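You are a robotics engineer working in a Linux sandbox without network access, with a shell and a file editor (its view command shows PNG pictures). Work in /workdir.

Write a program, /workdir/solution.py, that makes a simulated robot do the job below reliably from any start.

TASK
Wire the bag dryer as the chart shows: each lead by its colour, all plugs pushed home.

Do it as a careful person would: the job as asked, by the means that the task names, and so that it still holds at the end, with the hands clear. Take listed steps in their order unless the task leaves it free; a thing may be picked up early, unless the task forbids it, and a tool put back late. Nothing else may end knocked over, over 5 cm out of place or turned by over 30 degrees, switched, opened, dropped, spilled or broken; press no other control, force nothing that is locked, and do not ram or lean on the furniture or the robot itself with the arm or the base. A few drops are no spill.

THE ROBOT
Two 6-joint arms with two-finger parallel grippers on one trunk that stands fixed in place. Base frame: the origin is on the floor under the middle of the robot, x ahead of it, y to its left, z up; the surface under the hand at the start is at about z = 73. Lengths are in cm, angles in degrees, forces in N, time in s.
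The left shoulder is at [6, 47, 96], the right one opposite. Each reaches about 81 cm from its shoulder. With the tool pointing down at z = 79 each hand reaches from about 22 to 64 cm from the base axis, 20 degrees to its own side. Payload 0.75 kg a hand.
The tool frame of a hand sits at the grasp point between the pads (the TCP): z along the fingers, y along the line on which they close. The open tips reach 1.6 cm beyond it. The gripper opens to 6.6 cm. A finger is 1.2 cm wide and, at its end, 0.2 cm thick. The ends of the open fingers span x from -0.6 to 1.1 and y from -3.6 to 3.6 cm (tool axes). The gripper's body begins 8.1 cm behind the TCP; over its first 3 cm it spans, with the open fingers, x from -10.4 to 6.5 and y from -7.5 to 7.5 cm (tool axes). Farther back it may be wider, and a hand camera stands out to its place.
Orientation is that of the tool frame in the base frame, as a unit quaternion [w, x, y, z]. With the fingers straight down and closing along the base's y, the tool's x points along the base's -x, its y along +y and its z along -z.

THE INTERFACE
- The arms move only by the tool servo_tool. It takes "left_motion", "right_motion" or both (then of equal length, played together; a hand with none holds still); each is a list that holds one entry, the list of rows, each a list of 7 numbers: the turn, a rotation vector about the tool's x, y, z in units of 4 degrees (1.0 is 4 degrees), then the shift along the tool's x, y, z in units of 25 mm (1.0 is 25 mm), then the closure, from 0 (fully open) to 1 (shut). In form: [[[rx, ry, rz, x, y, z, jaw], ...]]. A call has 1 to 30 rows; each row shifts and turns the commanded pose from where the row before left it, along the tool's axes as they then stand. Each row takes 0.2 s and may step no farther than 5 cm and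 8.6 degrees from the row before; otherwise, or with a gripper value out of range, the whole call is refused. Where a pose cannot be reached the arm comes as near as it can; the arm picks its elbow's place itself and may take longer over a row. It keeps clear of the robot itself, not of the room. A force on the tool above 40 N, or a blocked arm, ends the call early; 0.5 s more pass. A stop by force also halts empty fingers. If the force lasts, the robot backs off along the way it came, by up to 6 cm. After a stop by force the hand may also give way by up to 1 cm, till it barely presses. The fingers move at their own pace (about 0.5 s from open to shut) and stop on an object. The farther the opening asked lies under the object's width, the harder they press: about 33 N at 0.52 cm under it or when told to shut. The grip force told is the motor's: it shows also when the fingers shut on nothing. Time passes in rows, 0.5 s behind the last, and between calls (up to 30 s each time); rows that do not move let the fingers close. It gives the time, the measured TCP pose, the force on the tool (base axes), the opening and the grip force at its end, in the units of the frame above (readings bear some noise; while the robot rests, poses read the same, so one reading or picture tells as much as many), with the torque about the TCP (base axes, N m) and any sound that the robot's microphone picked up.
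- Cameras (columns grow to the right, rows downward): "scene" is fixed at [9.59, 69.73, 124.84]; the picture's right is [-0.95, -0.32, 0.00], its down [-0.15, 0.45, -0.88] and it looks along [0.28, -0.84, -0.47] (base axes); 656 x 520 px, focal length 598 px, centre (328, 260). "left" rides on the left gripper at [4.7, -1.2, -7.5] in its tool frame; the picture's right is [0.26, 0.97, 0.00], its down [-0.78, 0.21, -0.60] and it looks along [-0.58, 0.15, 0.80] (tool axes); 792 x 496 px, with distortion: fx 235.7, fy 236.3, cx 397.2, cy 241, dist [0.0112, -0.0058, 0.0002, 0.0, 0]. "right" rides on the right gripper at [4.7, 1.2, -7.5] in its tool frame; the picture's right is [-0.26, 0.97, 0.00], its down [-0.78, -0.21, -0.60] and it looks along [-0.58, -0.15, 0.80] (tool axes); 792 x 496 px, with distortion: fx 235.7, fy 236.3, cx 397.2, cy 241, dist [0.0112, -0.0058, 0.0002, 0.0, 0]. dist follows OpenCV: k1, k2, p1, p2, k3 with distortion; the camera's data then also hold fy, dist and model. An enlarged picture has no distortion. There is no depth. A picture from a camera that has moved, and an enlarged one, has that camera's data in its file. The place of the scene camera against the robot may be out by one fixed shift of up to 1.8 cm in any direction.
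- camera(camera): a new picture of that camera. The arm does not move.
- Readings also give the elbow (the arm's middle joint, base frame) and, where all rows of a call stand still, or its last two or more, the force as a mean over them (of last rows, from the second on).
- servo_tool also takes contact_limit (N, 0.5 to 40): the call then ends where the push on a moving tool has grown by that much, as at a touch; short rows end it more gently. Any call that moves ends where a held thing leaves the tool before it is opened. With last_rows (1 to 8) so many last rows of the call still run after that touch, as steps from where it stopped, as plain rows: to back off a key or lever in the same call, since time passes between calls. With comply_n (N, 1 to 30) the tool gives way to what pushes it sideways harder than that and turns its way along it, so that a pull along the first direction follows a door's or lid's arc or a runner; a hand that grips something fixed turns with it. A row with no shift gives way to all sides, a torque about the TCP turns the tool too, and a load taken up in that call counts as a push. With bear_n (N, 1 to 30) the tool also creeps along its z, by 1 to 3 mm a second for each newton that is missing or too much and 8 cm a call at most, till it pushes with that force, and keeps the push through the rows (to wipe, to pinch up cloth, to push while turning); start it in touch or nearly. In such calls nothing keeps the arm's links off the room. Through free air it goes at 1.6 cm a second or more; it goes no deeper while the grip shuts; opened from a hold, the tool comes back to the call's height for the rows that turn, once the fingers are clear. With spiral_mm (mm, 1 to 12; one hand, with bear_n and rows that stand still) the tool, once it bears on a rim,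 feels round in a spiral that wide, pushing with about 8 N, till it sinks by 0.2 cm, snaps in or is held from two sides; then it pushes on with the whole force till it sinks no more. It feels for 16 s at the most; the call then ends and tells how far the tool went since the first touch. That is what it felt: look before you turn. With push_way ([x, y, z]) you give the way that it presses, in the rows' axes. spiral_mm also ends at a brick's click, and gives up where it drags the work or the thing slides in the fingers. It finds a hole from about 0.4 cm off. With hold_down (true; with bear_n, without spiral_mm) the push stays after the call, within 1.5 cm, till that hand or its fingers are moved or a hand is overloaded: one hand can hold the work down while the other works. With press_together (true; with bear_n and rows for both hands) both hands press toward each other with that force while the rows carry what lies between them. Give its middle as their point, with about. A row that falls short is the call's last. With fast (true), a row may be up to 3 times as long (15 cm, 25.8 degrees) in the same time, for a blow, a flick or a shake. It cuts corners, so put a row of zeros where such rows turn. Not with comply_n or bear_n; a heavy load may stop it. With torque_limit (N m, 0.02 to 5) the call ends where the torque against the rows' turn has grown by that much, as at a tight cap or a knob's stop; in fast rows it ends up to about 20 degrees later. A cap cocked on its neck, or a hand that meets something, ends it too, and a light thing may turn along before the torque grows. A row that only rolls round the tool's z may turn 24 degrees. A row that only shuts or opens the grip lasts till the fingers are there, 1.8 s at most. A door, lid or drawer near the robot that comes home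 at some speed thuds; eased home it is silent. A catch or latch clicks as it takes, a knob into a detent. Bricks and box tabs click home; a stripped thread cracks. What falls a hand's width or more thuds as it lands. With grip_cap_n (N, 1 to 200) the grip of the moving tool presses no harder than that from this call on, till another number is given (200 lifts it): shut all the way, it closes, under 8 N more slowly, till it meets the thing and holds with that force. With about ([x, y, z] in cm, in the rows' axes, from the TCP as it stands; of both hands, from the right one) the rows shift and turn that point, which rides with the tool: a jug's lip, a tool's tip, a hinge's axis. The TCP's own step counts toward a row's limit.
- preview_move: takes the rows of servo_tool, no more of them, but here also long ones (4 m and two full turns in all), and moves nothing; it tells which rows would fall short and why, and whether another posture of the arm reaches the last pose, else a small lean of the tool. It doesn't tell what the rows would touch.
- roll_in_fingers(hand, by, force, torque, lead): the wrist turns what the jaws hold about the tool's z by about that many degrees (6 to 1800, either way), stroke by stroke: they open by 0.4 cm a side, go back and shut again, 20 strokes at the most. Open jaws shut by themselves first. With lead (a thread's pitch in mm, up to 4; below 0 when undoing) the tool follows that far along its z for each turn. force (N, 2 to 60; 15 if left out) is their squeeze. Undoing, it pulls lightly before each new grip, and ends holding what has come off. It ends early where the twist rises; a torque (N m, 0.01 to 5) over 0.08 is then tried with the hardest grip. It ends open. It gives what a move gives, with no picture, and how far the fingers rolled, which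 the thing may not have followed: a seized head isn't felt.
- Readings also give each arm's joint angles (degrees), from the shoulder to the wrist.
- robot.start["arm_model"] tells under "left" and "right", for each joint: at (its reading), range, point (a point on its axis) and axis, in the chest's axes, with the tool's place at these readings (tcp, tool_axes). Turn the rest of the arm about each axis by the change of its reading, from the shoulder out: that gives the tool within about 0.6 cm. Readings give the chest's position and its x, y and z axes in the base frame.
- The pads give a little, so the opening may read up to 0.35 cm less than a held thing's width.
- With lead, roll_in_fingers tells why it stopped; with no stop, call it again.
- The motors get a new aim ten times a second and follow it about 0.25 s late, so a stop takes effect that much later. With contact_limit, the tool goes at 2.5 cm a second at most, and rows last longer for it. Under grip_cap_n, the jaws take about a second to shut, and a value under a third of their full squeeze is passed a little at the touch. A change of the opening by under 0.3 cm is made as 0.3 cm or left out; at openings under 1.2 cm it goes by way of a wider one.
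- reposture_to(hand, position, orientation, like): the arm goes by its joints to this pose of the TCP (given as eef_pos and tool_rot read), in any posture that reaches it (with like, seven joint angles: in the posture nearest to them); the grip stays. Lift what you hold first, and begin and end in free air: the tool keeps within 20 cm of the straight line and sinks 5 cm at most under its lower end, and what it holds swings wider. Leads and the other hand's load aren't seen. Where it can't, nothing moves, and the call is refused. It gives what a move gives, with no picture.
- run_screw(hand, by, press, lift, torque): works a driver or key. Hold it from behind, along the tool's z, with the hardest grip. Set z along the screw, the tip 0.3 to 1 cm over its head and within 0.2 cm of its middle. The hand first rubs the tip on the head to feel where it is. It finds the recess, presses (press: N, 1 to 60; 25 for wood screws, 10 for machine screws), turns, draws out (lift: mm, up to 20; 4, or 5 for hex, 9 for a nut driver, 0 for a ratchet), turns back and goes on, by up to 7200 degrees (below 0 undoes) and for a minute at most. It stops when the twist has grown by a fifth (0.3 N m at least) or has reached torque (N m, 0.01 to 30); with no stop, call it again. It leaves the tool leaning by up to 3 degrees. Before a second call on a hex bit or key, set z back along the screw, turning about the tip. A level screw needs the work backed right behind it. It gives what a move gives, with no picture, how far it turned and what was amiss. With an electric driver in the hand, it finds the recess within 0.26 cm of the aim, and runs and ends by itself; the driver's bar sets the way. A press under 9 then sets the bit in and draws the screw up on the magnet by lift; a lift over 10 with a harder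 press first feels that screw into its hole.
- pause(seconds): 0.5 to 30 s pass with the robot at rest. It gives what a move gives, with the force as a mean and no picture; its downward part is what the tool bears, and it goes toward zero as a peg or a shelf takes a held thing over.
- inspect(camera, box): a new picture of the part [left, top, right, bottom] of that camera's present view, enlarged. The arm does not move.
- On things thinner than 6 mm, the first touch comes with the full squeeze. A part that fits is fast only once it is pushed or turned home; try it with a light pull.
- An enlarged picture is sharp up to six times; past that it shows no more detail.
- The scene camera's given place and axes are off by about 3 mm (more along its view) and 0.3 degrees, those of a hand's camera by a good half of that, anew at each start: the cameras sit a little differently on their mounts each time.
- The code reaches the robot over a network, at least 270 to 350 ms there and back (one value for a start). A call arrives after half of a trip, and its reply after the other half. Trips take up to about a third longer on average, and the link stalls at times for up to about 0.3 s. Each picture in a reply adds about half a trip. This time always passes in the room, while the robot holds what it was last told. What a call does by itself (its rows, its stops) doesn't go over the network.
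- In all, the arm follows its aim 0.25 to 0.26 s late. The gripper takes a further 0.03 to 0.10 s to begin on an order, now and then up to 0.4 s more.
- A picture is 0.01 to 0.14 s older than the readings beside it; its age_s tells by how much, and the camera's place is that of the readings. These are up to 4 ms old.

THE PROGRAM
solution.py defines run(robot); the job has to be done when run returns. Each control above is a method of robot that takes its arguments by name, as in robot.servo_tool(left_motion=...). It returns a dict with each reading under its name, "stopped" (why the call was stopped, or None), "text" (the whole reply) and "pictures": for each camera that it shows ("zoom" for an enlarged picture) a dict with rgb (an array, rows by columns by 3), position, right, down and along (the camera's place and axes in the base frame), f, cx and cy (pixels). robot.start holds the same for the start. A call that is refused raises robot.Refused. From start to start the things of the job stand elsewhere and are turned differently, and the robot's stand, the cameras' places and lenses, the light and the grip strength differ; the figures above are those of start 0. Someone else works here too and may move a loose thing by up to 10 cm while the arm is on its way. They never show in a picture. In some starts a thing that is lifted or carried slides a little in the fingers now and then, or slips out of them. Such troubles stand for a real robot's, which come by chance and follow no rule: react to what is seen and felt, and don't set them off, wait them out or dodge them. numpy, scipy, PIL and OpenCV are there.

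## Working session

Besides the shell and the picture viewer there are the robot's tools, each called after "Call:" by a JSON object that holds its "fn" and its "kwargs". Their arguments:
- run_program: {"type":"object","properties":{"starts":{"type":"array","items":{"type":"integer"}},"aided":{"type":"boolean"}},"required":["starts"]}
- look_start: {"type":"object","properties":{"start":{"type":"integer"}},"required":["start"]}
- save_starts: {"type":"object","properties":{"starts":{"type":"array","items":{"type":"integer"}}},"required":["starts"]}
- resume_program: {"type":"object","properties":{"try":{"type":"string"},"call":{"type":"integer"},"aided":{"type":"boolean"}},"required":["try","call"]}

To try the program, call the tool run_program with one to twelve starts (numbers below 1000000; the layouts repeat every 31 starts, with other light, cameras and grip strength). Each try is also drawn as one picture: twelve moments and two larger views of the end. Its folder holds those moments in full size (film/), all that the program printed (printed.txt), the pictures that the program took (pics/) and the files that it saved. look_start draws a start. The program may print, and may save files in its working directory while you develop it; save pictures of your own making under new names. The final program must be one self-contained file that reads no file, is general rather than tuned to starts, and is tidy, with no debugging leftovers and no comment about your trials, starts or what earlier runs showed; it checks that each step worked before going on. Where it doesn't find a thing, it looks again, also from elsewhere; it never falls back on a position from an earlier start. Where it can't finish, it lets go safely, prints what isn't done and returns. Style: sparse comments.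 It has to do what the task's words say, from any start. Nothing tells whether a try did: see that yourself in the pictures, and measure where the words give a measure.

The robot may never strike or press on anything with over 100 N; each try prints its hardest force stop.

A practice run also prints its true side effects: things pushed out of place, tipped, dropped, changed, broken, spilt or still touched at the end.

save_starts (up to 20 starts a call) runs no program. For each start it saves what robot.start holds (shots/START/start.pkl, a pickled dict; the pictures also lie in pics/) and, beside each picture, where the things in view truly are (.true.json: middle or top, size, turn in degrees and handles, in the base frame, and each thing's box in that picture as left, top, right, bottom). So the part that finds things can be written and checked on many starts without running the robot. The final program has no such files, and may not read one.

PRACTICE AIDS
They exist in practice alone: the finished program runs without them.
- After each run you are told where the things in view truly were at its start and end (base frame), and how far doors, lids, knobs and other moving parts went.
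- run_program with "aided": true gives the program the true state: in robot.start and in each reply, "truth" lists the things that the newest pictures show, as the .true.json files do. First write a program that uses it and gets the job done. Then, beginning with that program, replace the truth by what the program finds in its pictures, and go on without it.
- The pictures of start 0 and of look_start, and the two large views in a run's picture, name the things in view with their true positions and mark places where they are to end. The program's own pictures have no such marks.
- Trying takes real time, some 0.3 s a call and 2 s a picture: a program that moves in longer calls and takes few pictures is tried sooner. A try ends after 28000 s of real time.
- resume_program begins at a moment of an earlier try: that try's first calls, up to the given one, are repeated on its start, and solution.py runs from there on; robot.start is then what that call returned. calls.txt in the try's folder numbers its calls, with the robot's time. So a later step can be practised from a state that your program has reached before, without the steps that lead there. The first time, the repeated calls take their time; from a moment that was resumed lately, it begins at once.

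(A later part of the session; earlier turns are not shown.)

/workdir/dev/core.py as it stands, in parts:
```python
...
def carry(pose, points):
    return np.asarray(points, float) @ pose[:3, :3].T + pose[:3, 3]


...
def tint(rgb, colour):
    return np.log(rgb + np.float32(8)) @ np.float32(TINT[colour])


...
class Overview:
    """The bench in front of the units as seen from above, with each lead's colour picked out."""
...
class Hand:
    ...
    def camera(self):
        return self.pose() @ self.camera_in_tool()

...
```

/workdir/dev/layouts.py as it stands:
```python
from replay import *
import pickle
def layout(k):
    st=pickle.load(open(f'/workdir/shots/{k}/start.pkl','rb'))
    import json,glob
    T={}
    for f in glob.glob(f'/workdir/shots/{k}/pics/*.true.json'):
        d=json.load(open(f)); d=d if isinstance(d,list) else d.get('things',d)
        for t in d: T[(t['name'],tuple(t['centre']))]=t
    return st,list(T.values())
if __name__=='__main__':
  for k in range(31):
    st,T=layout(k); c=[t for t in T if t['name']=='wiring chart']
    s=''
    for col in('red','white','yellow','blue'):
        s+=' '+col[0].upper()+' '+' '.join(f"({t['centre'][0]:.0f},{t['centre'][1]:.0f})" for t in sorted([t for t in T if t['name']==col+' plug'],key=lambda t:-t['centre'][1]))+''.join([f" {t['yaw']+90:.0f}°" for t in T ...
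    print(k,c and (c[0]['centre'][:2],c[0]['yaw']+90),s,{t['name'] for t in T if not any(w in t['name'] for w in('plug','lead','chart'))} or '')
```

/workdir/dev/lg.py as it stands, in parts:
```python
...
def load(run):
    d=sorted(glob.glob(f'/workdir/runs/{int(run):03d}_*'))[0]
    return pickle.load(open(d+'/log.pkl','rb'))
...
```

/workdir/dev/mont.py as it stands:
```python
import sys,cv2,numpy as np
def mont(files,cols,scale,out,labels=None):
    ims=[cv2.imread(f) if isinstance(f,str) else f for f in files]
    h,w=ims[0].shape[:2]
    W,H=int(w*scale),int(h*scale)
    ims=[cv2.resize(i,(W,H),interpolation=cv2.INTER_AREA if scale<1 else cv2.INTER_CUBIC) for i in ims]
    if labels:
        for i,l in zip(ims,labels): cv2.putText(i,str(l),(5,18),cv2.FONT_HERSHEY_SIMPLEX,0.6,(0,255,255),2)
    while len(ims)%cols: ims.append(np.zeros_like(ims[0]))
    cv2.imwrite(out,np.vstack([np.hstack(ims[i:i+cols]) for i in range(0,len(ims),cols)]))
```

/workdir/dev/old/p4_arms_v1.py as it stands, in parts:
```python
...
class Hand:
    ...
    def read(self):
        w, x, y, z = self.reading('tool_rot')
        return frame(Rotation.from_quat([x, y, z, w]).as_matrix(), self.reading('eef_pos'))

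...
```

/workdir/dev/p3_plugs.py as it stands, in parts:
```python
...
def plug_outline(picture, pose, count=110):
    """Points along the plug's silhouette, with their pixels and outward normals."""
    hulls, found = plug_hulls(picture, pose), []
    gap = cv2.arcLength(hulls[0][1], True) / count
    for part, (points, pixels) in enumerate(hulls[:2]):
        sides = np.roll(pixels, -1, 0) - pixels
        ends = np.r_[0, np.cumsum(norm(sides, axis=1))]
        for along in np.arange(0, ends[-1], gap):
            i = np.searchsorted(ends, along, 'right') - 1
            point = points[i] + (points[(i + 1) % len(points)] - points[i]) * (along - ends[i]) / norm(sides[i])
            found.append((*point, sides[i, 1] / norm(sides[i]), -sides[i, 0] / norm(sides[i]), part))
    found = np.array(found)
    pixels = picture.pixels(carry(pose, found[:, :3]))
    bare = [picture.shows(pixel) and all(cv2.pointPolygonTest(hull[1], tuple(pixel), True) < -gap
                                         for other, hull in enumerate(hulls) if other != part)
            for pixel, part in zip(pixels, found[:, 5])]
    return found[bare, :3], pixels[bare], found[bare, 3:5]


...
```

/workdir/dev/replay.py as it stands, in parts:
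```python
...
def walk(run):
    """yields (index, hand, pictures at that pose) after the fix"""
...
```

```bash
cd /workdir/dev && cat p5_job.py
```

```text
# ---------------------------------------------------------------- the job

READY_OPENING, SAFE_Z, CARRY_Z, HOME_X = 2.9, 12.0, 7.0, 0.08
# the gripper's outer points in the tool frame, from the fingertips back
GRIPPER = np.array([(x, y * side, z) for side in (-1, 1) for x, y, z in (
    (-0.6, 1.8, 1.6), (1.1, 1.8, 1.6), (-2.2, 4.5, -3), (2, 4.5, -3), (-4, 7.5, -8.1), (6.5, 7.5, -8.1),
    (-7, 3, -8.1), (-10.4, 3, -8.1))])


def note(*words):
    pass


class Trouble(Exception):
    """A step did not work; the hand is to let go, and the plug to be looked for anew."""


def grasp_pose(pitch):
    """The tool's pose in the plug's frame, with the fingertips just clear of the bench."""
    return tool_pose(-1.5, 0, 1.1 * np.sin(np.radians(pitch)) - 0.46, 0, pitch) @ shift(z=-1.6)


def level(plug):
    return shift(*plug[:3, 3]) @ turned(angles(plug)[0])


def body_line(plug):
    return carry(plug, [(x, 0, 0) for x in (0, -1.5, -3)])


def intrusion(tool):
    """How deep the gripper would reach into the units."""
    x, y, z = carry(tool, GRIPPER).T
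    fan = np.where(abs(y - UNITS['blower'][0]) < 6, np.minimum(x - 0.3, 17 - z), 0)
    return max(0, np.minimum(x + 0.3, 11.5 - z).max(), fan.max())


class Job:
    def __init__(self, robot):
        self.robot, self.calibration = robot, Calibration()
        self.hands = [Hand(robot, side, self.calibration) for side in ('left', 'right')]
        self.parked = set()
        self.colour, self.partner = {}, {}
        self.plugs, self.home, self.moves, self.failures = {}, set(), Counter(), Counter()
        self.view = None

    def wire(self, colour, port, device):
        self.colour.update({port: colour, device: colour})
        self.partner.update({port: device, device: port})

    def open_sockets(self):
        return [socket for socket in self.colour if socket not in self.home]

    # moving the empty hands

    def travel(self, hand, goal, bend=None, opening=None):
        """Takes the empty hand to the goal, over the leads and clear of the units; tells whether it got there."""
        def above(pose):
            return shift(min(0, -7 - pose[0, 3]), 0, max(0, SAFE_Z - pose[2, 3])) @ pose

        bend = bend or min((1, -1), key=lambda way: hand.arm.strain(hand.solve(goal, way)) - 0.2 * way)
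        over, end = hand.solve(above(goal), bend), hand.solve(goal, bend)
        if end is None:
            return False
        if hand.pose()[2, 3] < SAFE_Z - 2:
            hand.drive(hand.nearby(hand.pose() @ shift(z=-2)), hand.nearby(above(hand.pose())))
        hand.opening, hand.trim = opening or hand.opening, np.eye(4)
        over = end if over is None else over
        self.parked.discard(hand)
        if hand.joints[4] * over[4] < 0 or abs(hand.joints - over)[3] > 2:
            hand.reposture(over)
        hand.drive(over, end, rest=1)
        if distance(hand.pose(), goal)[0] > 2 or distance(hand.pose(), goal)[1] > 6:
            note('off', hand.pose()[:3, 3], goal[:3, 3], np.degrees(hand.joints), np.degrees(end))
            hand.reposture(over)
            hand.drive(end, rest=1)
        return distance(hand.pose(), goal)[0] < 2

    def park(self, hand):
        if hand not in self.parked:
            self.travel(hand, inv(self.calibration.bench()) @ tool_pose(30, 34 * hand.sign, 98, 0, 0), 1)
            self.parked.add(hand)

    def use(self, hand):
        self.park(self.hands[hand.side == 'left'])

    def viewpoint(self, hand, x, y, z, yaw, pitch):
        """Goes to look from there, or as near to it as this hand reaches with ease."""
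        self.use(hand)
        y = hand.sign * max(hand.sign * y, -hand.sign * self.calibration.values[1])
        return self.travel(hand, tool_pose(x, y, z, yaw, pitch), opening=FULL_OPENING)

    # looking

    def calibrate(self, hand):
        for y, z, yaw, pitch in ((18, 19, 0, 40), (22, 12, -8, 45), (12, 10, 8, 45), (6, 16, 0, 40), (28, 15, 0, 40),
                                 (15, 22, 0, 30)):
            if hand.fixes < 3 and self.viewpoint(hand, -13, y * hand.sign, z, yaw * hand.sign, pitch):
                note(hand.side, 'fix', hand.fix(hand.look()), np.degrees(hand.joints))
        return hand.fixes > 0

    def survey(self, hand, x=-19, y=15, z=17, yaw=0):
        if self.viewpoint(hand, x, y * hand.sign, z, yaw * hand.sign, 20):
            picture = hand.look()
            hand.fix(picture)
            self.notice(Overview(picture, hand.camera()))

    def notice(self, view):
        """Notes the loose plugs in this view under the sockets that they are to go to."""
        self.view = view
        for colour in TINT:
            sockets = sorted((socket for socket in self.open_sockets() if self.colour[socket] == colour),
                             key=lambda socket: socket_pose(socket)[1, 3])
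            plugs = sorted(view.plugs(colour)[:len(sockets)] if sockets else [], key=lambda plug: plug[1, 3])
            if 0 < len(plugs) < len(sockets):
                sockets = [min(sockets, key=lambda s: distance(self.plugs.get(s, socket_pose(s)), plugs[0])[0])]
            self.plugs.update(zip(sockets, plugs))
            if plugs:
                note('seen', colour, *[(s, p[:3, 3], round(angles(p)[0])) for s, p in zip(sockets, plugs)])

    def search(self):
        """Looks from one place after another till every loose plug is known."""
        for x, y, z, yaw in ((-19, 15, 17, 0), (-21, 27, 17, 0), (-14, 5, 15, 0), (-12, 20, 13, 25), (-22, 8, 24, 0)):
            for hand in self.hands:
                missing = [socket for socket in self.open_sockets() if socket not in self.plugs]
                if any(socket_pose(socket)[1, 3] * hand.sign > 0 for socket in missing):
                    self.survey(hand, x, y, z, yaw)

    def measure(self, hand, colour, plug, slack, reach):
        """The plug's pose from a close look, how well that is borne out, and the wide picture."""
        wide = hand.look()
        seen, _ = fit_plug(wide, colour, inv(hand.camera()) @ plug, slack, reach)
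        close = hand.zoom(carry(hand.camera() @ seen, (-1.7, 0, 0)), 4)
        seen, share = fit_plug(close, colour, seen, np.minimum(slack, (3, 3, 3, 0.4, 0.3, 0.4)), 0.15)
        fixed = hand.fix(wide)
        plug = hand.camera() @ seen
        note('measure', fixed, plug[:3, 3], angles(plug), share)
        return plug, share, wide

    # choosing

    def lane(self, socket):
        """Points below which the lead hangs once it is in this socket."""
        y = socket_pose(socket)[1, 3]
        way = np.sign(socket_pose(self.partner[socket])[1, 3] - y)
        return np.array([(x, y + way * max(0, -x - 8) ** 2 / 25, LYING_Z) for x in range(-2, -18, -1)])

    def lane_gap(self, socket, plug):
        return norm(self.lane(socket)[:, None] - body_line(plug), axis=2).min()

    def blockers(self, socket):
        return [other for other, plug in self.plugs.items()
                if self.colour[other] != self.colour[socket] and self.lane_gap(socket, plug) < 2.6 and self.moves[other] < 2]

    def free_places(self, socket):
        """Places near the plug where it could lie clear of the other leads, the best first."""
        plug, colour = level(self.plugs[socket]), self.colour[socket]
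        room, places = self.view.room(colour), []
        partner = self.partner[socket]
        far_end = carry(self.plugs.get(partner, socket_pose(partner)), (-4, 0, 0))
        span = 1.35 * distance(socket_pose(socket), socket_pose(partner))[0]
        for x in np.arange(-15, -3.9, 1):
            for y in plug[1, 3] + np.arange(-9, 9.1, 0.75):
                place = shift(x, y, LYING_Z)
                gaps = [self.view.at(room, body_line(place)).min() + 0.3]
                gaps += [self.lane_gap(other, place) for other in self.colour if self.colour[other] != colour]
                gaps += [norm(body_line(lying)[:, None] - body_line(place), axis=2).min() - 0.5
                         for other, lying in self.plugs.items() if other != socket]
                reach, way = norm(carry(place, (-4, 0, 0)) - far_end), distance(place, plug)[0]
                cost = 0.08 * way + 0.02 * distance(place, socket_pose(socket))[0] - min(*gaps, 3.6)
                places.append((cost + 0.3 * max(0, reach - span, 8 - reach), place))
        places.sort(key=lambda place: place[0])
        note('free', places[0][0], places[0][1][:3, 3])
        return [place for _, place in places]

    def plan(self, plug, goal, into_socket):
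        """The easiest way to take the plug to the goal, as (cost, hand, wrist bend, grasp, goal)."""
        options = []
        for hand, bend in product(self.hands, (1, -1)):
            for pitch in (25, 30, 35) if into_socket else (10, 18, 25, 35):
                grasp = grasp_pose(pitch)
                cost = max(hand.arm.strain(hand.solve(shift(z=z) @ level(plug) @ grasp, bend)) for z in (0, 4))
                cost += 8 * intrusion(level(plug) @ grasp) + abs(pitch - 25) / 100 - 0.1 * bend
                for roll in (0, 10, 20) if into_socket and cost < np.inf else (0,):
                    end = goal @ turned(roll=-roll * hand.sign)
                    strain = max(hand.arm.strain(hand.solve(shift(x) @ end @ grasp, bend)) for x in (-3, 0.5))
                    lever = abs((self.calibration.bench() @ end)[1, 3] - hand.arm.points[0, 1])
                    options.append((cost + strain + 8 * intrusion(end @ grasp) + roll / 40 + lever / 40, hand, bend, grasp, end))
        best = min(options, key=lambda option: option[0])
        note('plan', best[0], best[1].side, best[2], angles(best[3] @ FINGERS_DOWN)[1], angles(best[4])[2])
        return best

    # handling a plug

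    def hover(self, hand, socket, bend, grasp):
        """Stands over the plug and measures it; also tells how near another lead comes to it."""
        colour = self.colour[socket]
        self.use(hand)
        for _ in range(3):
            due = self.plugs.pop(socket)
            if not self.travel(hand, shift(z=3.5) @ level(due) @ grasp, bend, READY_OPENING):
                raise Trouble('the hand does not get to the plug')
            plug, share, wide = self.measure(hand, colour, due, (6, 6, 12, 1, 1, 0.5), 0.8)
            view = Overview(wide, hand.camera())
            if share > 0.55:
                self.plugs[socket] = plug
                if distance(level(plug), level(due))[0] < 1.2 and distance(level(plug), level(due))[1] < 15:
                    return plug, view.at(view.room(colour), body_line(plug)).min()
            else:
                near = [plug for plug in view.plugs(colour) if distance(plug, due)[0] < 6]
                if not near:
                    break
                self.plugs[socket] = near[0]
        raise Trouble('the plug is not where it was')

    def grasp(self, hand, plug, grasp):
        """Takes hold of the plug; gives its pose in the tool's frame."""
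        goal, tips = level(plug) @ grasp, (0, 0, 1.6)
        hand.settle(shift(z=1.4) @ goal, tips, (0.3, 0.25, 0.4), 3)
        hand.settle(goal, tips, (0.2, 0.25, 0.1), 4)
        miss = carry(inv(level(plug)), carry(hand.pose(), tips)) - carry(grasp, tips)
        note('down', miss, hand.force())
        if (abs(miss) > (0.5, 0.6, 0.35)).any():
            raise Trouble('the fingers do not get down beside the plug')
        held = inv(hand.pose()) @ level(plug)
        width = hand.grip(0)
        if not 0.9 < width < 1.7:
            raise Trouble(f'the fingers shut to {width:.1f} cm')
        return shift(y=-carry(held, (-1.5, 0, 0))[1]) @ held

    def convey(self, hand, held, *places):
        """Carries the held plug through these poses."""
        postures = [hand.solve(place @ inv(held)) for place in places]
        if any(joints is None for joints in postures):
            raise Trouble('the way is out of reach')
        stopped = hand.drive(*postures, pace=1.2, rest=1)
        if stopped or hand.reading('grip_width') < 0.9:
            raise Trouble(stopped or 'the plug has slipped out')

    def lift(self, hand, held, toward, height):
        plug = hand.pose() @ held
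        back = min(0, -3.2 - plug[0, 3])
        way = (toward[:3, 3] - plug[:3, 3]) * (0.25, 0.25, 0)
        return shift(back / 2, 0, 1.3) @ plug, shift(min(way[0], -3.2 - plug[0, 3]), way[1], height - plug[2, 3]) @ plug

    def lay_down(self, hand, held, place):
        self.convey(hand, held, shift(z=2) @ place, shift(z=0.7) @ place)
        hand.settle(shift(z=0.08) @ place @ inv(held), carry(held, (-1.5, 0, 0)), (0.6, 0.6, 0.15), 3)
        self.let_go(hand)

    def let_go(self, hand):
        hand.grip(2.5)
        hand.drive(hand.nearby(shift(z=1.5) @ hand.pose() @ shift(z=-2.5)), pace=1, rest=1)

    def move_aside(self, socket):
        self.moves[socket] += 1
        for place in self.free_places(socket)[:40:4]:
            cost, hand, bend, grasp, _ = self.plan(self.plugs[socket], place, False)
            if cost < 8:
                break
        else:
            raise Trouble('the plug cannot be reached')
        plug, _ = self.hover(hand, socket, bend, grasp)
        held = self.grasp(hand, plug, grasp)
        self.convey(hand, held, *self.lift(hand, held, place, 2.5))
        self.lay_down(hand, held, place)
        self.plugs[socket] = place
        self.survey(hand)

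    def enter(self, hand, colour, held, home):
        """Brings the pin into the socket's mouth; gives the plug's pose in the tool's frame, and the pin's goal."""
        pin = PIN[colour]
        for aside in ((0, 0), (0, 0), (0, 0.12), (0, -0.12), (0.12, 0), (-0.12, 0)):
            plug, share, _ = self.measure(hand, colour, hand.pose() @ held, (2, 6, 2, 0.5, 0.2, 0.3), 0.6)
            held = inv(hand.pose()) @ plug
            if share < 0.35:
                raise Trouble('the plug is not seen in the fingers')
            goal, tip = shift(-pin, *aside) @ home @ inv(held), carry(held, (pin, 0, 0))

            def miss():
                return carry(hand.pose(), tip) - carry(goal, tip)

            for depth in (-0.85, -0.45, -0.3, -0.15):
                hand.drive(hand.nearby(shift(depth) @ goal, tip))
                note('approach', miss())
                if depth > -0.5 and norm(miss()[1:]) < 0.07:
                    break
            hand.drive(hand.nearby(shift(0.12) @ goal, tip))
            note('touch', miss())
            for force in (2, 4, 6):
                hand.press(goal, tip, force)
                note('feel', force, miss(), hand.force())
                if miss()[0] > 0.36 and norm(miss()[1:]) < 0.25:
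                    return held, goal
                if norm(miss()[1:]) > 0.25:
                    break
            hand.press(goal, tip, 0)
            hand.drive(hand.nearby(shift(-1.6) @ goal, tip), hand.nearby(shift(-1.3) @ goal, tip), pace=0.7, rest=1)
        raise Trouble('the pin does not find the socket')

    def push_home(self, hand, colour, held):
        pin = PIN[colour]
        goal, tip, clicks = hand.pose(), carry(held, (pin, 0, 0)), hand.clicks
        for force in range(6, 31, 3):
            hand.press(goal, tip, force)
            depth = carry(hand.pose(), tip)[0]
            note('push', force, carry(hand.pose(), tip) - (0, *carry(goal, tip)[1:]), distance(goal, hand.pose())[1], hand.force())
            if hand.clicks > clicks or depth > pin + 0.5:
                break
        hand.press(hand.pose(), tip, 0)
        return hand.clicks > clicks

    def gap(self, hand, socket):
        """How far the plug stands out of its socket; None if it is not seen there."""
        colour = self.colour[socket]
        fits = [self.measure(hand, colour, shift(-0.1) @ socket_pose(socket), (10, 0.7, 0.7, 0.6, 0.08, 0.05), 0.5)]
        plug, share, _ = fits[0]
        return HOME_X - plug[0, 3] if share > 0.4 else None

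    def connect(self, socket):
        colour = self.colour[socket]
        cost, hand, bend, grasp, home = self.plan(self.plugs[socket], socket_pose(socket), True)
        if cost > 8:
            return self.move_aside(socket)
        plug, room = self.hover(hand, socket, bend, grasp)
        note('room', room)
        held = self.grasp(hand, plug, grasp)
        ready = shift(-PIN[colour] - 1.3) @ home
        del self.plugs[socket]
        self.convey(hand, held, *self.lift(hand, held, ready, CARRY_Z), shift(-1.2, 0, CARRY_Z - SOCKET_Z) @ ready,
                    shift(-1.2, 0, 0.2) @ ready, ready)
        held, _ = self.enter(hand, colour, held, home)
        clicked = self.push_home(hand, colour, held)
        self.let_go(hand)
        gap = self.gap(hand, socket)
        note('RESULT', socket, clicked, gap)
        if clicked:
            self.home.add(socket)
        self.survey(hand)

    def step(self):
        self.search()
        ready = [socket for socket in self.open_sockets() if socket in self.plugs and self.failures[socket] < 4]
        if not ready:
            return False
        socket = min(ready, key=lambda s: (len(self.blockers(s)) > 0, distance(socket_pose(s), socket_pose(self.partner[s]))[0], s.isdigit()))
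        blockers = self.blockers(socket)
        note('=== next', socket, blockers)
        try:
            if blockers:
                socket = blockers[0]
                self.move_aside(socket)
            else:
                self.connect(socket)
        except Trouble as trouble:
            note('TROUBLE', socket, trouble)
            self.failures[socket] += 1
            self.plugs.pop(socket, None)
            for hand in self.hands:
                if hand not in self.parked:
                    self.let_go(hand)
        return True

    def work(self):
        for hand in self.hands:
            self.calibrate(hand)
        for colour, port, device in (('red', '1', 'paste warmer'), ('white', '2', 'bag counter'),
                                     ('yellow', '3', 'drying plate'), ('blue', '4', 'blower')):
            self.wire(colour, port, device)
        for _ in range(30):
            if not self.step():
                break
        for hand in self.hands:
            self.park(hand)
        note('DONE', sorted(self.home))
```

```bash
cd /workdir/dev && cat d_log.py x7.py lg.py replay.py vis.py build.sh; wc -c p9_sheet.py
```

```text
import pickle, time, glob
np.set_printoptions(precision=2, suppress=True, linewidth=170)
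RESUME = None
SPY = None
def note(*words):
    if SPY.script: return
    print(f'[{len(SPY.log)}]', *[round(float(w), 2) if isinstance(w, (float, np.floating)) else w for w in words])
class Spy:
    def __init__(s, robot):
        s._r = robot; s.start = robot.start; s.log = []; s.Refused = robot.Refused; s.script = []
        if RESUME:
            s.start, log = pickle.load(open(sorted(glob.glob(f'/workdir/runs/{RESUME[0]:03d}_*'))[0] + '/log.pkl', 'rb'))
            s.script = log[:RESUME[1]]
    def __getattr__(s, name):
        f = getattr(s._r, name)
        def call(**kw):
            if s.script:
                n, k, r = s.script.pop(0)
                assert n == name, (n, name, len(s.log))
                s.log.append((n, k, r))
                if not s.script: print('--- live ---')
                return r
            r = f(**kw); s.log.append((name, kw, r))
            more = [l for l in r['text'].split('\n') if not l.startswith(('left', 'right', 'chest', 't:'))] if 'left_eef_pos' in r else []
            if more or r['stopped']: note('!!', r['stopped'], more)
            return r
        return call
    def save(s):
        pickle.dump((s.start, s.log), open('log.pkl', 'wb'))
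def run(robot):
    global SPY
    SPY = Spy(robot)
    try: trial(SPY)
    finally: SPY.save()

def trial(robot):
    Job(robot).work()
import pickle,glob,sys,cv2,numpy as np
from mont import mont
def load(run):
    d=sorted(glob.glob(f'/workdir/runs/{int(run):03d}_*'))[0]
    return pickle.load(open(d+'/log.pkl','rb'))
def pics(log): return [(i,c,p) for i,(n,k,r) in enumerate(log) for c,p in r.get('pictures',{}).items()]
if __name__=='__main__':
    st,log=load(sys.argv[1]); P=pics(log)
    if len(sys.argv)==2: print([(n,i,c) for n,(i,c,p) in enumerate(P)]); sys.exit()
    sel=eval('np.r_['+sys.argv[2]+']'); cols=int(sys.argv[3]); sc=float(sys.argv[4])
    ims=[(P[k][2]['rgb'][::-1,::-1,::-1] if log[P[k][0]][1].get('camera')!='scene' else P[k][2]['rgb'][...,::-1]).copy() for k in sel]
    ims=[cv2.resize(i,(792,496)) for i in ims]
    mont(ims,cols,sc,'/workdir/dev/m1.png',[f'{k%len(P)}:call{P[k][0]+1}' for k in sel])
from core import *
from lg import load
np.set_printoptions(precision=2,suppress=True,linewidth=170)
class Dummy:
    def __init__(s,st): s.start=st
def walk(run):
    """yields (index, hand, pictures at that pose) after the fix"""
    st,log=load(run); cal=Calibration(); H={s:Hand(Dummy(st),s,cal) for s in('left','right')}; i=0
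    while i<len(log):
        n,k,r=log[i]
        if 'left_eef_pos' in r:
            for h in H.values():
                q=h.joints; h.take(r)
                if abs(q-h.joints).max()>.3: h.trim=np.eye(4)
        if n in('camera','inspect') and k['camera']!='scene':
            j=i; ps=[]
            while j<len(log) and log[j][0] in('camera','inspect') and log[j][1]['camera']==k['camera']:
                ps.append(Picture(list(log[j][2]['pictures'].values())[0])); ps[-1].truth=log[j][2].get('truth'); j+=1
            h=H[k['camera']]; h.prior=h.camera(); h.fixed=h.fix(ps[0])
            yield i,h,ps
            i=j
        else: i+=1
from replay import *
from mont import mont
def draw(p,colour,T,size=480,label=''):
    P,px,N=plug_outline(p,T); sc=p.focal[0]/T[2,3]; off,cl=find_edges(p,colour,px,N,max(2,int(sc*.06)),sc)
    H=plug_hulls(p,T); allp=np.vstack([H[0][1],H[1][1]]); lo,hi=allp.min(0),allp.max(0); c=(lo+hi)/2; k=size/((hi-lo).max()*1.25)
    A=np.array([[-k,0,size/2+k*c[0]],[0,-k,size/2+k*c[1]]]); im=cv2.warpAffine(p.rgb[...,::-1],A,(size,size),flags=cv2.INTER_CUBIC); f=lambda u:((u@A[:,:2].T+A[:,2])*16).astype(np.int32)
    for u,n,o,c_ in zip(px,N,off,cl):
        cv2.circle(im,tuple(f(u)),18,(0,255,0),-1,cv2.LINE_AA,4)
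        if c_>.4: cv2.circle(im,tuple(f(u+n*o)),18,(255,0,255),-1,cv2.LINE_AA,4)
    cv2.circle(im,tuple(f(p.pixels(carry(T,(PIN[colour],0,0))))),40,(255,255,0),1,cv2.LINE_AA,4)
    cv2.putText(im,label,(4,size-8),0,.5,(0,255,255),1,cv2.LINE_AA); return im
#!/bin/bash
# usage: build.sh [extra files]  -> dev/core.py (library) and ../solution.py
cd /workdir/dev; cat p[0-9]_*.py > core.py
if [ $# -gt 0 ]; then cat core.py "$@" > ../solution.py; else cp core.py ../solution.py; fi
5825 p9_sheet.py
```

```bash
cd /workdir/dev && cat ../runs/013_*/printed.txt | head -80; python3 lg.py 13
```

```text
[3] left fix True [ 58.18   7.9  117.92 -52.31  43.7   94.2 ]
[5] left fix True [ 55.88   9.85 137.51 -89.49  31.51 130.31]
[7] left fix True [ 66.7   29.06 110.19 -60.51  49.87 121.01]
[11] right fix True [ 59.53   7.81 117.96 -52.01  44.27  93.7 ]
[13] right fix True [ 55.44  10.34 135.48 -89.11  33.17 129.1 ]
[15] right fix True [ 66.26  29.58 108.6  -62.41  51.82 121.49]
[19] seen red ('1', array([-10.6 ,   1.55,   0.45]), 0) ('paste warmer', array([-10.72,  28.49,   0.41]), 0)
[19] seen white ('2', array([-9.14,  5.95,  0.39]), 3) ('bag counter', array([-10.01,  21.54,   0.27]), 5)
[19] seen blue ('4', array([-8.89, -3.81,  0.51]), 2)
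[22] seen red ('1', array([-10.67,   1.51,   0.5 ]), 0)
[22] seen white ('2', array([-9.09,  6.14,  0.32]), 4)
[22] seen blue ('blower', array([ -8.11, -30.87,   0.41]), 1) ('4', array([-8.9 , -3.91,  0.48]), 1)
[24] seen red ('1', array([-10.71,   1.4 ,   0.57]), 1)
[24] seen white ('2', array([-8.96,  6.38,  0.25]), 4)
[24] seen yellow ('drying plate', array([ -7.38, -24.68,   0.26]), -10)
[24] seen blue ('blower', array([ -8.07, -30.9 ,   0.38]), 2) ('4', array([-8.9 , -3.99,  0.51]), 1)
Traceback (most recent call last):
  File "solution.py", line 1168, in run
    try: trial(SPY)
         ~~~~~^^^^^
  File "solution.py", line 1172, in trial
    Job(robot).work()
    ~~~~~~~~~~~~~~~^^
  File "solution.py", line 1078, in work
    if not self.step():
           ~~~~~~~~~^^
  File "solution.py", line 1049, in step
    self.search()
    ~~~~~~~~~~~^^
  File "solution.py", line 834, in search
    self.survey(hand, x, y, z, yaw)
    ~~~~~~~~~~~^^^^^^^^^^^^^^^^^^^^
  File "solution.py", line 813, in survey
    self.notice(Overview(picture, hand.camera()))
    ~~~~~~~~~~~^^^^^^^^^^^^^^^^^^^^^^^^^^^^^^^^^^
  File "solution.py", line 821, in notice
    plugs = sorted(view.plugs(colour)[:len(sockets)] if sockets else [], key=lambda plug: plug[1, 3])
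                   ~~~~~~~~~~^^^^^^^^
  File "solution.py", line 418, in plugs
    pose, share = fit_plug(self.picture, colour, inv(self.camera) @ guess, (4, 4, 20, 1, 0.7, 0.25), 0.7)
                  ~~~~~~~~^^^^^^^^^^^^^^^^^^^^^^^^^^^^^^^^^^^^^^^^^^^^^^^^^^^^^^^^^^^^^^^^^^^^^^^^^^^^^^^
  File "solution.py", line 342, in fit_plug
    points, pixels, normals = plug_outline(picture, pose)
                              ~~~~~~~~~~~~^^^^^^^^^^^^^^^
  File "solution.py", line 305, in plug_outline
    point = points[i] + (points[(i + 1) % len(points)] - points[i]) * (along - ends[i]) / norm(sides[i])
            ~~~~~~^^^
IndexError: index 29 is out of bounds for axis 0 with size 29
[(0, 2, 'left'), (1, 4, 'left'), (2, 6, 'left'), (3, 10, 'right'), (4, 12, 'right'), (5, 14, 'right'), (6, 18, 'left'), (7, 21, 'right'), (8, 23, 'right'), (9, 25, 'right')]
```

```bash
cd /workdir/dev && python3 layouts.py; nproc; free -g
```

```text
0 ([70.4, -0.6], 2.0)  R (36,28) (36,2) 0° W (37,21) (38,6) 4° Y (42,-9) (39,-24) -12° B (38,-4) (38,-31) 2° 
1 []  R (40,31) (39,4) -3° W (34,25) (37,9) 17° Y (37,-9) (34,-24) -14° B (34,-5) (37,-32) 7° 
2 []  R (41,27) (41,-0) 2° W (42,20) (41,4) -4° Y (39,-5) (43,-20) 18° B (36,-10) (46,-35) 22° 
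3 []  R (39,28) (31,2) -16° W (35,23) (34,8) -3° Y (31,-7) (36,-21) 19° B (44,5) (43,-22) -2° 
4 ([71.9, 10.0], 0.0)  R (39,40) (42,14) 7° W (40,32) (34,19) -4° Y (42,2) (37,-13) -20° B (38,9) (42,-18) 10° 
5 []  R (34,29) (42,3) 17° W (34,25) (36,10) 9° Y (40,-12) (39,-27) -1° B (33,6) (41,-20) 17° 
6 ([76.3, -16.3], 1.0)  R (39,18) (43,-8) 8° W (45,12) (43,-3) -7° Y (46,-20) (42,-35) -13° B (46,-12) (44,-39) -5° 
7 ([70.3, 0.8], 5.0)  R (34,29) (36,2) 3° W (34,22) (39,7) 18° Y (42,-9) (39,-24) -11° B (43,-5) (38,-31) -11° 
8 ([69.9, 0.2], 4.0)  R (39,28) (36,1) -5° W (35,21) (34,6) -5° Y (30,-10) (39,-23) 29° B (43,-4) (36,-29) -16° 
9 []  R (41,24) (38,-3) -5° W (34,17) (30,3) -13° Y (36,-13) (38,-27) 1° B (43,-11) (41,-38) -8° 
10 ([71.9, -10.0], 0.0)  R (39,18) (31,-8) -18° W (40,10) (43,-5) 11° Y (36,-20) (37,-36) 3° B (42,-15) (37,-42) -11° 
11 []  R (40,30) (33,4) -16° W (41,25) (35,11) -24° Y (33,-10) (41,-23) 23° B (43,-6) (41,-33) -4° 
12 []  R (45,36) (37,10) -16° W (42,30) (44,14) 5° Y (44,-5) (44,-20) 1° B (43,2) (43,-25) 0° 
13 []  R (35,36) (39,10) 9° W (41,32) (42,16) 3° Y (38,-5) (43,-19) 18° B (36,3) (34,-24) -5° 
14 ([70.9, 9.7], 1.0)  R (38,38) (40,11) 4° W (32,31) (32,15) -1° Y (32,4) (37,-11) 19° B (43,1) (41,-26) -3° 
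15 ([71.3, 5.1], 1.0)  R (37,34) (35,7) -4° W (41,26) (39,11) -10° Y (32,4) (32,-12) 0° B (40,-1) (41,-28) 3° 
16 []  R (37,30) (44,4) 14° W (35,16) (37,1) 7° Y (35,-9) (31,-24) -15° B (38,-3) (34,-30) -9° 
17 ([71.6, 1.1], -1.0)  R (39,31) (41,4) 2° W (33,24) (35,9) 13° Y (35,-8) (39,-23) 14° B (43,-4) (32,-29) -25° 
18 []  R (40,30) (41,3) 4° W (43,26) (40,11) -14° Y (40,-11) (31,-24) -38° B (35,-2) (35,-29) -1° 
19 ([70.6, -4.8], 2.0)  R (39,23) (34,-4) -10° W (37,17) (40,2) 11° Y (44,-12) (37,-26) -23° B (41,-5) (35,-31) -13° 
20 ([71.5, 0.4], 0.0)  R (41,28) (37,1) -9° W (32,21) (36,7) 16° Y (31,-9) (38,-23) 27° B (43,-8) (37,-35) -11° 
21 ([70.0, 10.5], 5.0)  R (33,38) (36,11) 6° W (33,29) (41,16) 31° Y (38,-1) (34,-16) -16° B (39,6) (39,-21) 3° 
22 ([71.6, 5.7], 0.0)  R (38,36) (36,10) -4° W (39,29) (36,14) -8° Y (39,6) (39,-10) -8° B (44,-4) (37,-30) -10° 
23 ([71.9, 0.0], 0.0)  R (31,29) (40,4) 20° W (38,23) (35,8) -15° Y (34,-8) (40,-22) 24° B (38,-2) (36,-28) -4° 
24 ([71.6, -2.2], 0.0)  R (40,30) (44,4) 8° W (46,22) (36,10) -37° Y (33,-10) (38,-24) 22° B (33,-4) (38,-30) 11° 
25 ([72.0, -10.4], 0.0)  R (40,17) (35,-9) -11° W (33,12) (38,-2) 22° Y (36,-18) (30,-32) -21° B (36,-14) (41,-41) 7° 
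26 []  R (39,34) (43,8) 16° W (42,30) (41,14) -3° Y (46,-4) (46,-20) -1° B (43,4) (37,-23) -15° 
27 []  R (39,26) (36,-1) -8° W (47,32) (40,19) -28° Y (45,-6) (40,-20) -18° B (44,0) (46,-26) 5° 
28 []  R (44,27) (47,-0) 5° W (46,19) (44,4) -9° Y (47,-12) (39,-25) -34° B (42,-7) (37,-34) -10° 
29 ([70.6, 3.7], 1.0)  R (40,36) (42,10) 3° W (30,20) (32,5) 7° Y (38,-2) (32,-17) -22° B (40,6) (42,-21) 3° 
30 []  R (41,32) (42,6) 1° W (38,26) (43,11) 19° Y (44,-2) (44,-17) 0° B (34,4) (42,-22) 18° 
2
               total        used        free      shared  buff/cache   available
Mem:               3           0           3           0           0           3
Swap:              0           0           0
```

```bash
cd /workdir/dev && python3 - <<'E'
import re
s=open('p3_plugs.py').read()
s=s.replace("""        ends = np.r_[0, np.cumsum(norm(sides, axis=1))]
        for along in np.arange(0, ends[-1], gap):""","""        ends = np.r_[0, np.cumsum(norm(sides, axis=1), dtype=float)]
        for along in np.arange(0, ends[-1] - 0.01, gap):""")
s=s.replace("gap = cv2.arcLength(hulls[0][1], True) / count","gap = max(cv2.arcLength(hulls[0][1], True) / count, 0.1)")
s=s.replace("""    found = np.array(found)
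    pixels = picture.pixels(carry(pose, found[:, :3]))""","""    found = np.reshape(found, (-1, 6))
    pixels = picture.pixels(carry(pose, found[:, :3]))""")
open('p3_plugs.py','w').write(s)
E
./build.sh d_log.py x7.py; python3 lg.py 13 "6:10" 2 1.0
```

```text
(no output)
```

View /workdir/dev/m1.png

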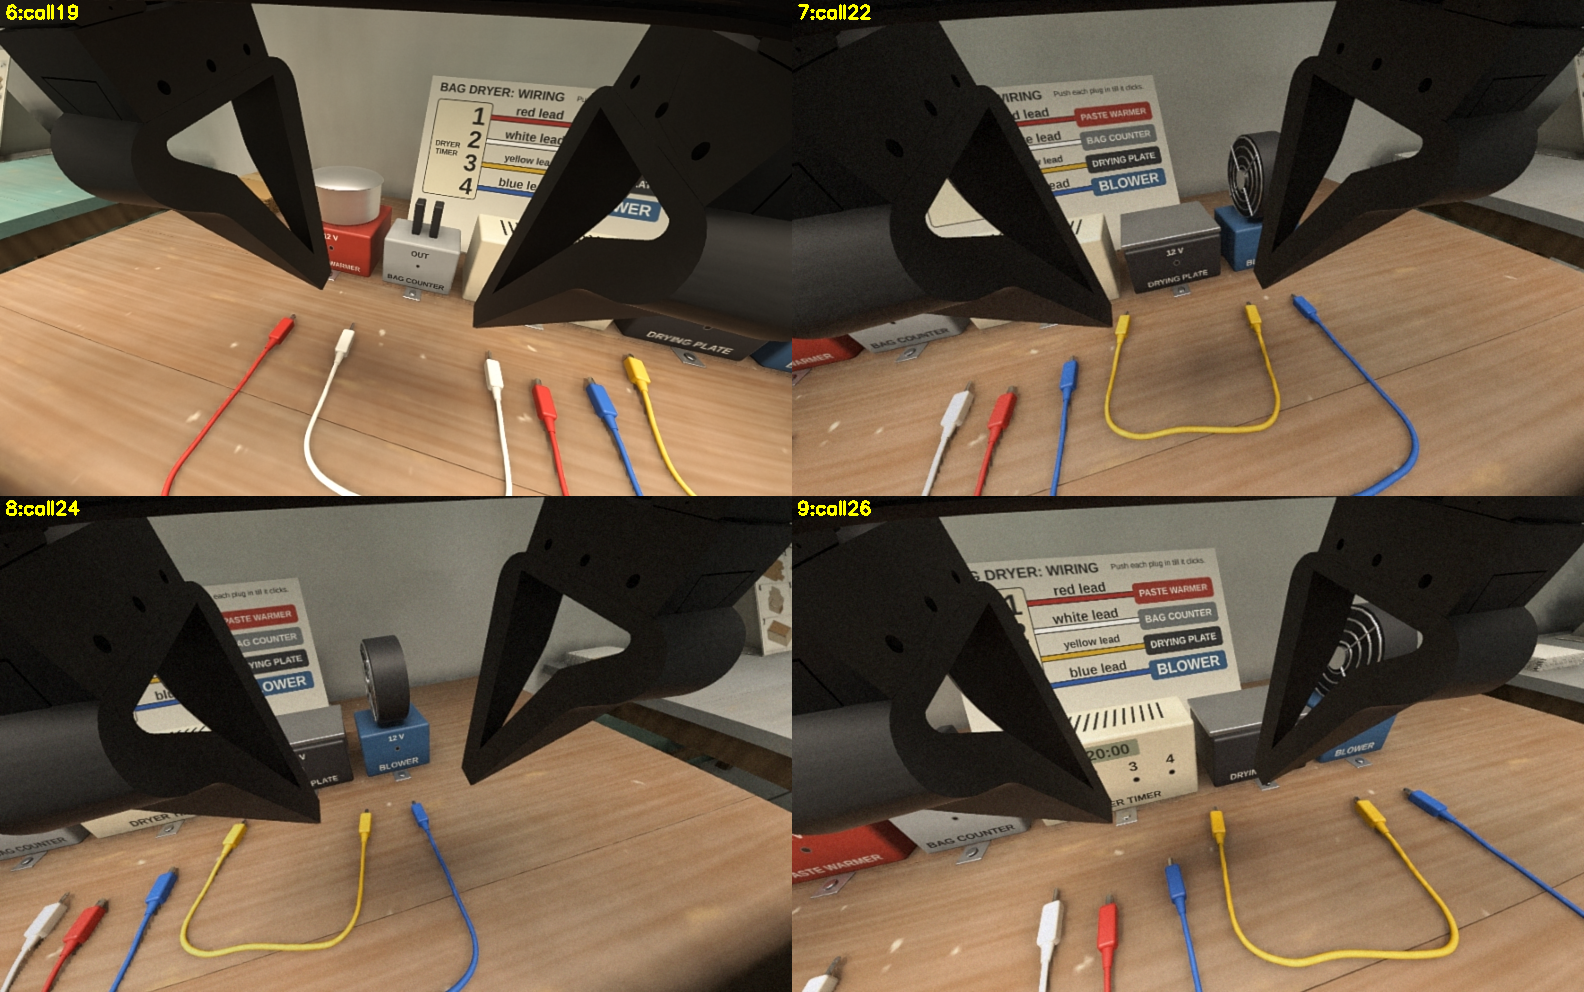

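```bash
cd /workdir/dev && cat mont.py; cat > t19.py <<'E'
from replay import *
from mont import mont
import pickle
ims=[]
for s in range(31):
    st=pickle.load(open(f'/workdir/shots/{s}/start.pkl','rb'))
    ims.append(st['pictures']['right']['rgb'][::-1,::-1,::-1].copy())
mont(ims,6,0.38,'m1.png',[str(i) for i in range(31)])
for i,h,ps in walk(13):
    if i<18: continue
    v=Overview(ps[0],h.camera())
    rgb=ps[0].rgb
    print(i,h.fixed,{c:m.sum() for c,m in v.masks.items()})
    if i==21:
        t=tint(rgb,'yellow')[::-1,::-1]; print(np.round(t[318,452:472],2)); print(rgb[::-1,::-1][318,452:472].T)
E
python3 t19.py
```

```text
import sys,cv2,numpy as np
def mont(files,cols,scale,out,labels=None):
    ims=[cv2.imread(f) if isinstance(f,str) else f for f in files]
    h,w=ims[0].shape[:2]
    W,H=int(w*scale),int(h*scale)
    ims=[cv2.resize(i,(W,H),interpolation=cv2.INTER_AREA if scale<1 else cv2.INTER_CUBIC) for i in ims]
    if labels:
        for i,l in zip(ims,labels): cv2.putText(i,str(l),(5,18),cv2.FONT_HERSHEY_SIMPLEX,0.6,(0,255,255),2)
    while len(ims)%cols: ims.append(np.zeros_like(ims[0]))
    cv2.imwrite(out,np.vstack([np.hstack(ims[i:i+cols]) for i in range(0,len(ims),cols)]))
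18 True {'red': np.int64(2061), 'white': np.int64(1905), 'yellow': np.int64(426), 'blue': np.int64(719)}
21 True {'red': np.int64(720), 'white': np.int64(1475), 'yellow': np.int64(1214), 'blue': np.int64(1558)}
[1.27 1.3  1.49 1.72 2.17 2.16 2.07 2.09 2.09 2.08 2.13 2.14 2.11 2.08 1.99 1.79 1.63 1.45 1.31 1.29]
[[ 97  98  97 104 125 167 199 207 209 212 209 210 211 211 209 208 175 143 138 138]
 [ 70  72  69  70  85 125 157 168 170 171 169 170 172 171 171 171 140 111 107 108]
 [ 49  48  35  26  16  28  43  45  46  47  43  43  45  47  53  71  69  66  77  80]]
23 True {'red': np.int64(867), 'white': np.int64(1353), 'yellow': np.int64(888), 'blue': np.int64(1461)}
25 True {'red': np.int64(1061), 'white': np.int64(1553), 'yellow': np.int64(1608), 'blue': np.int64(1404)}
```

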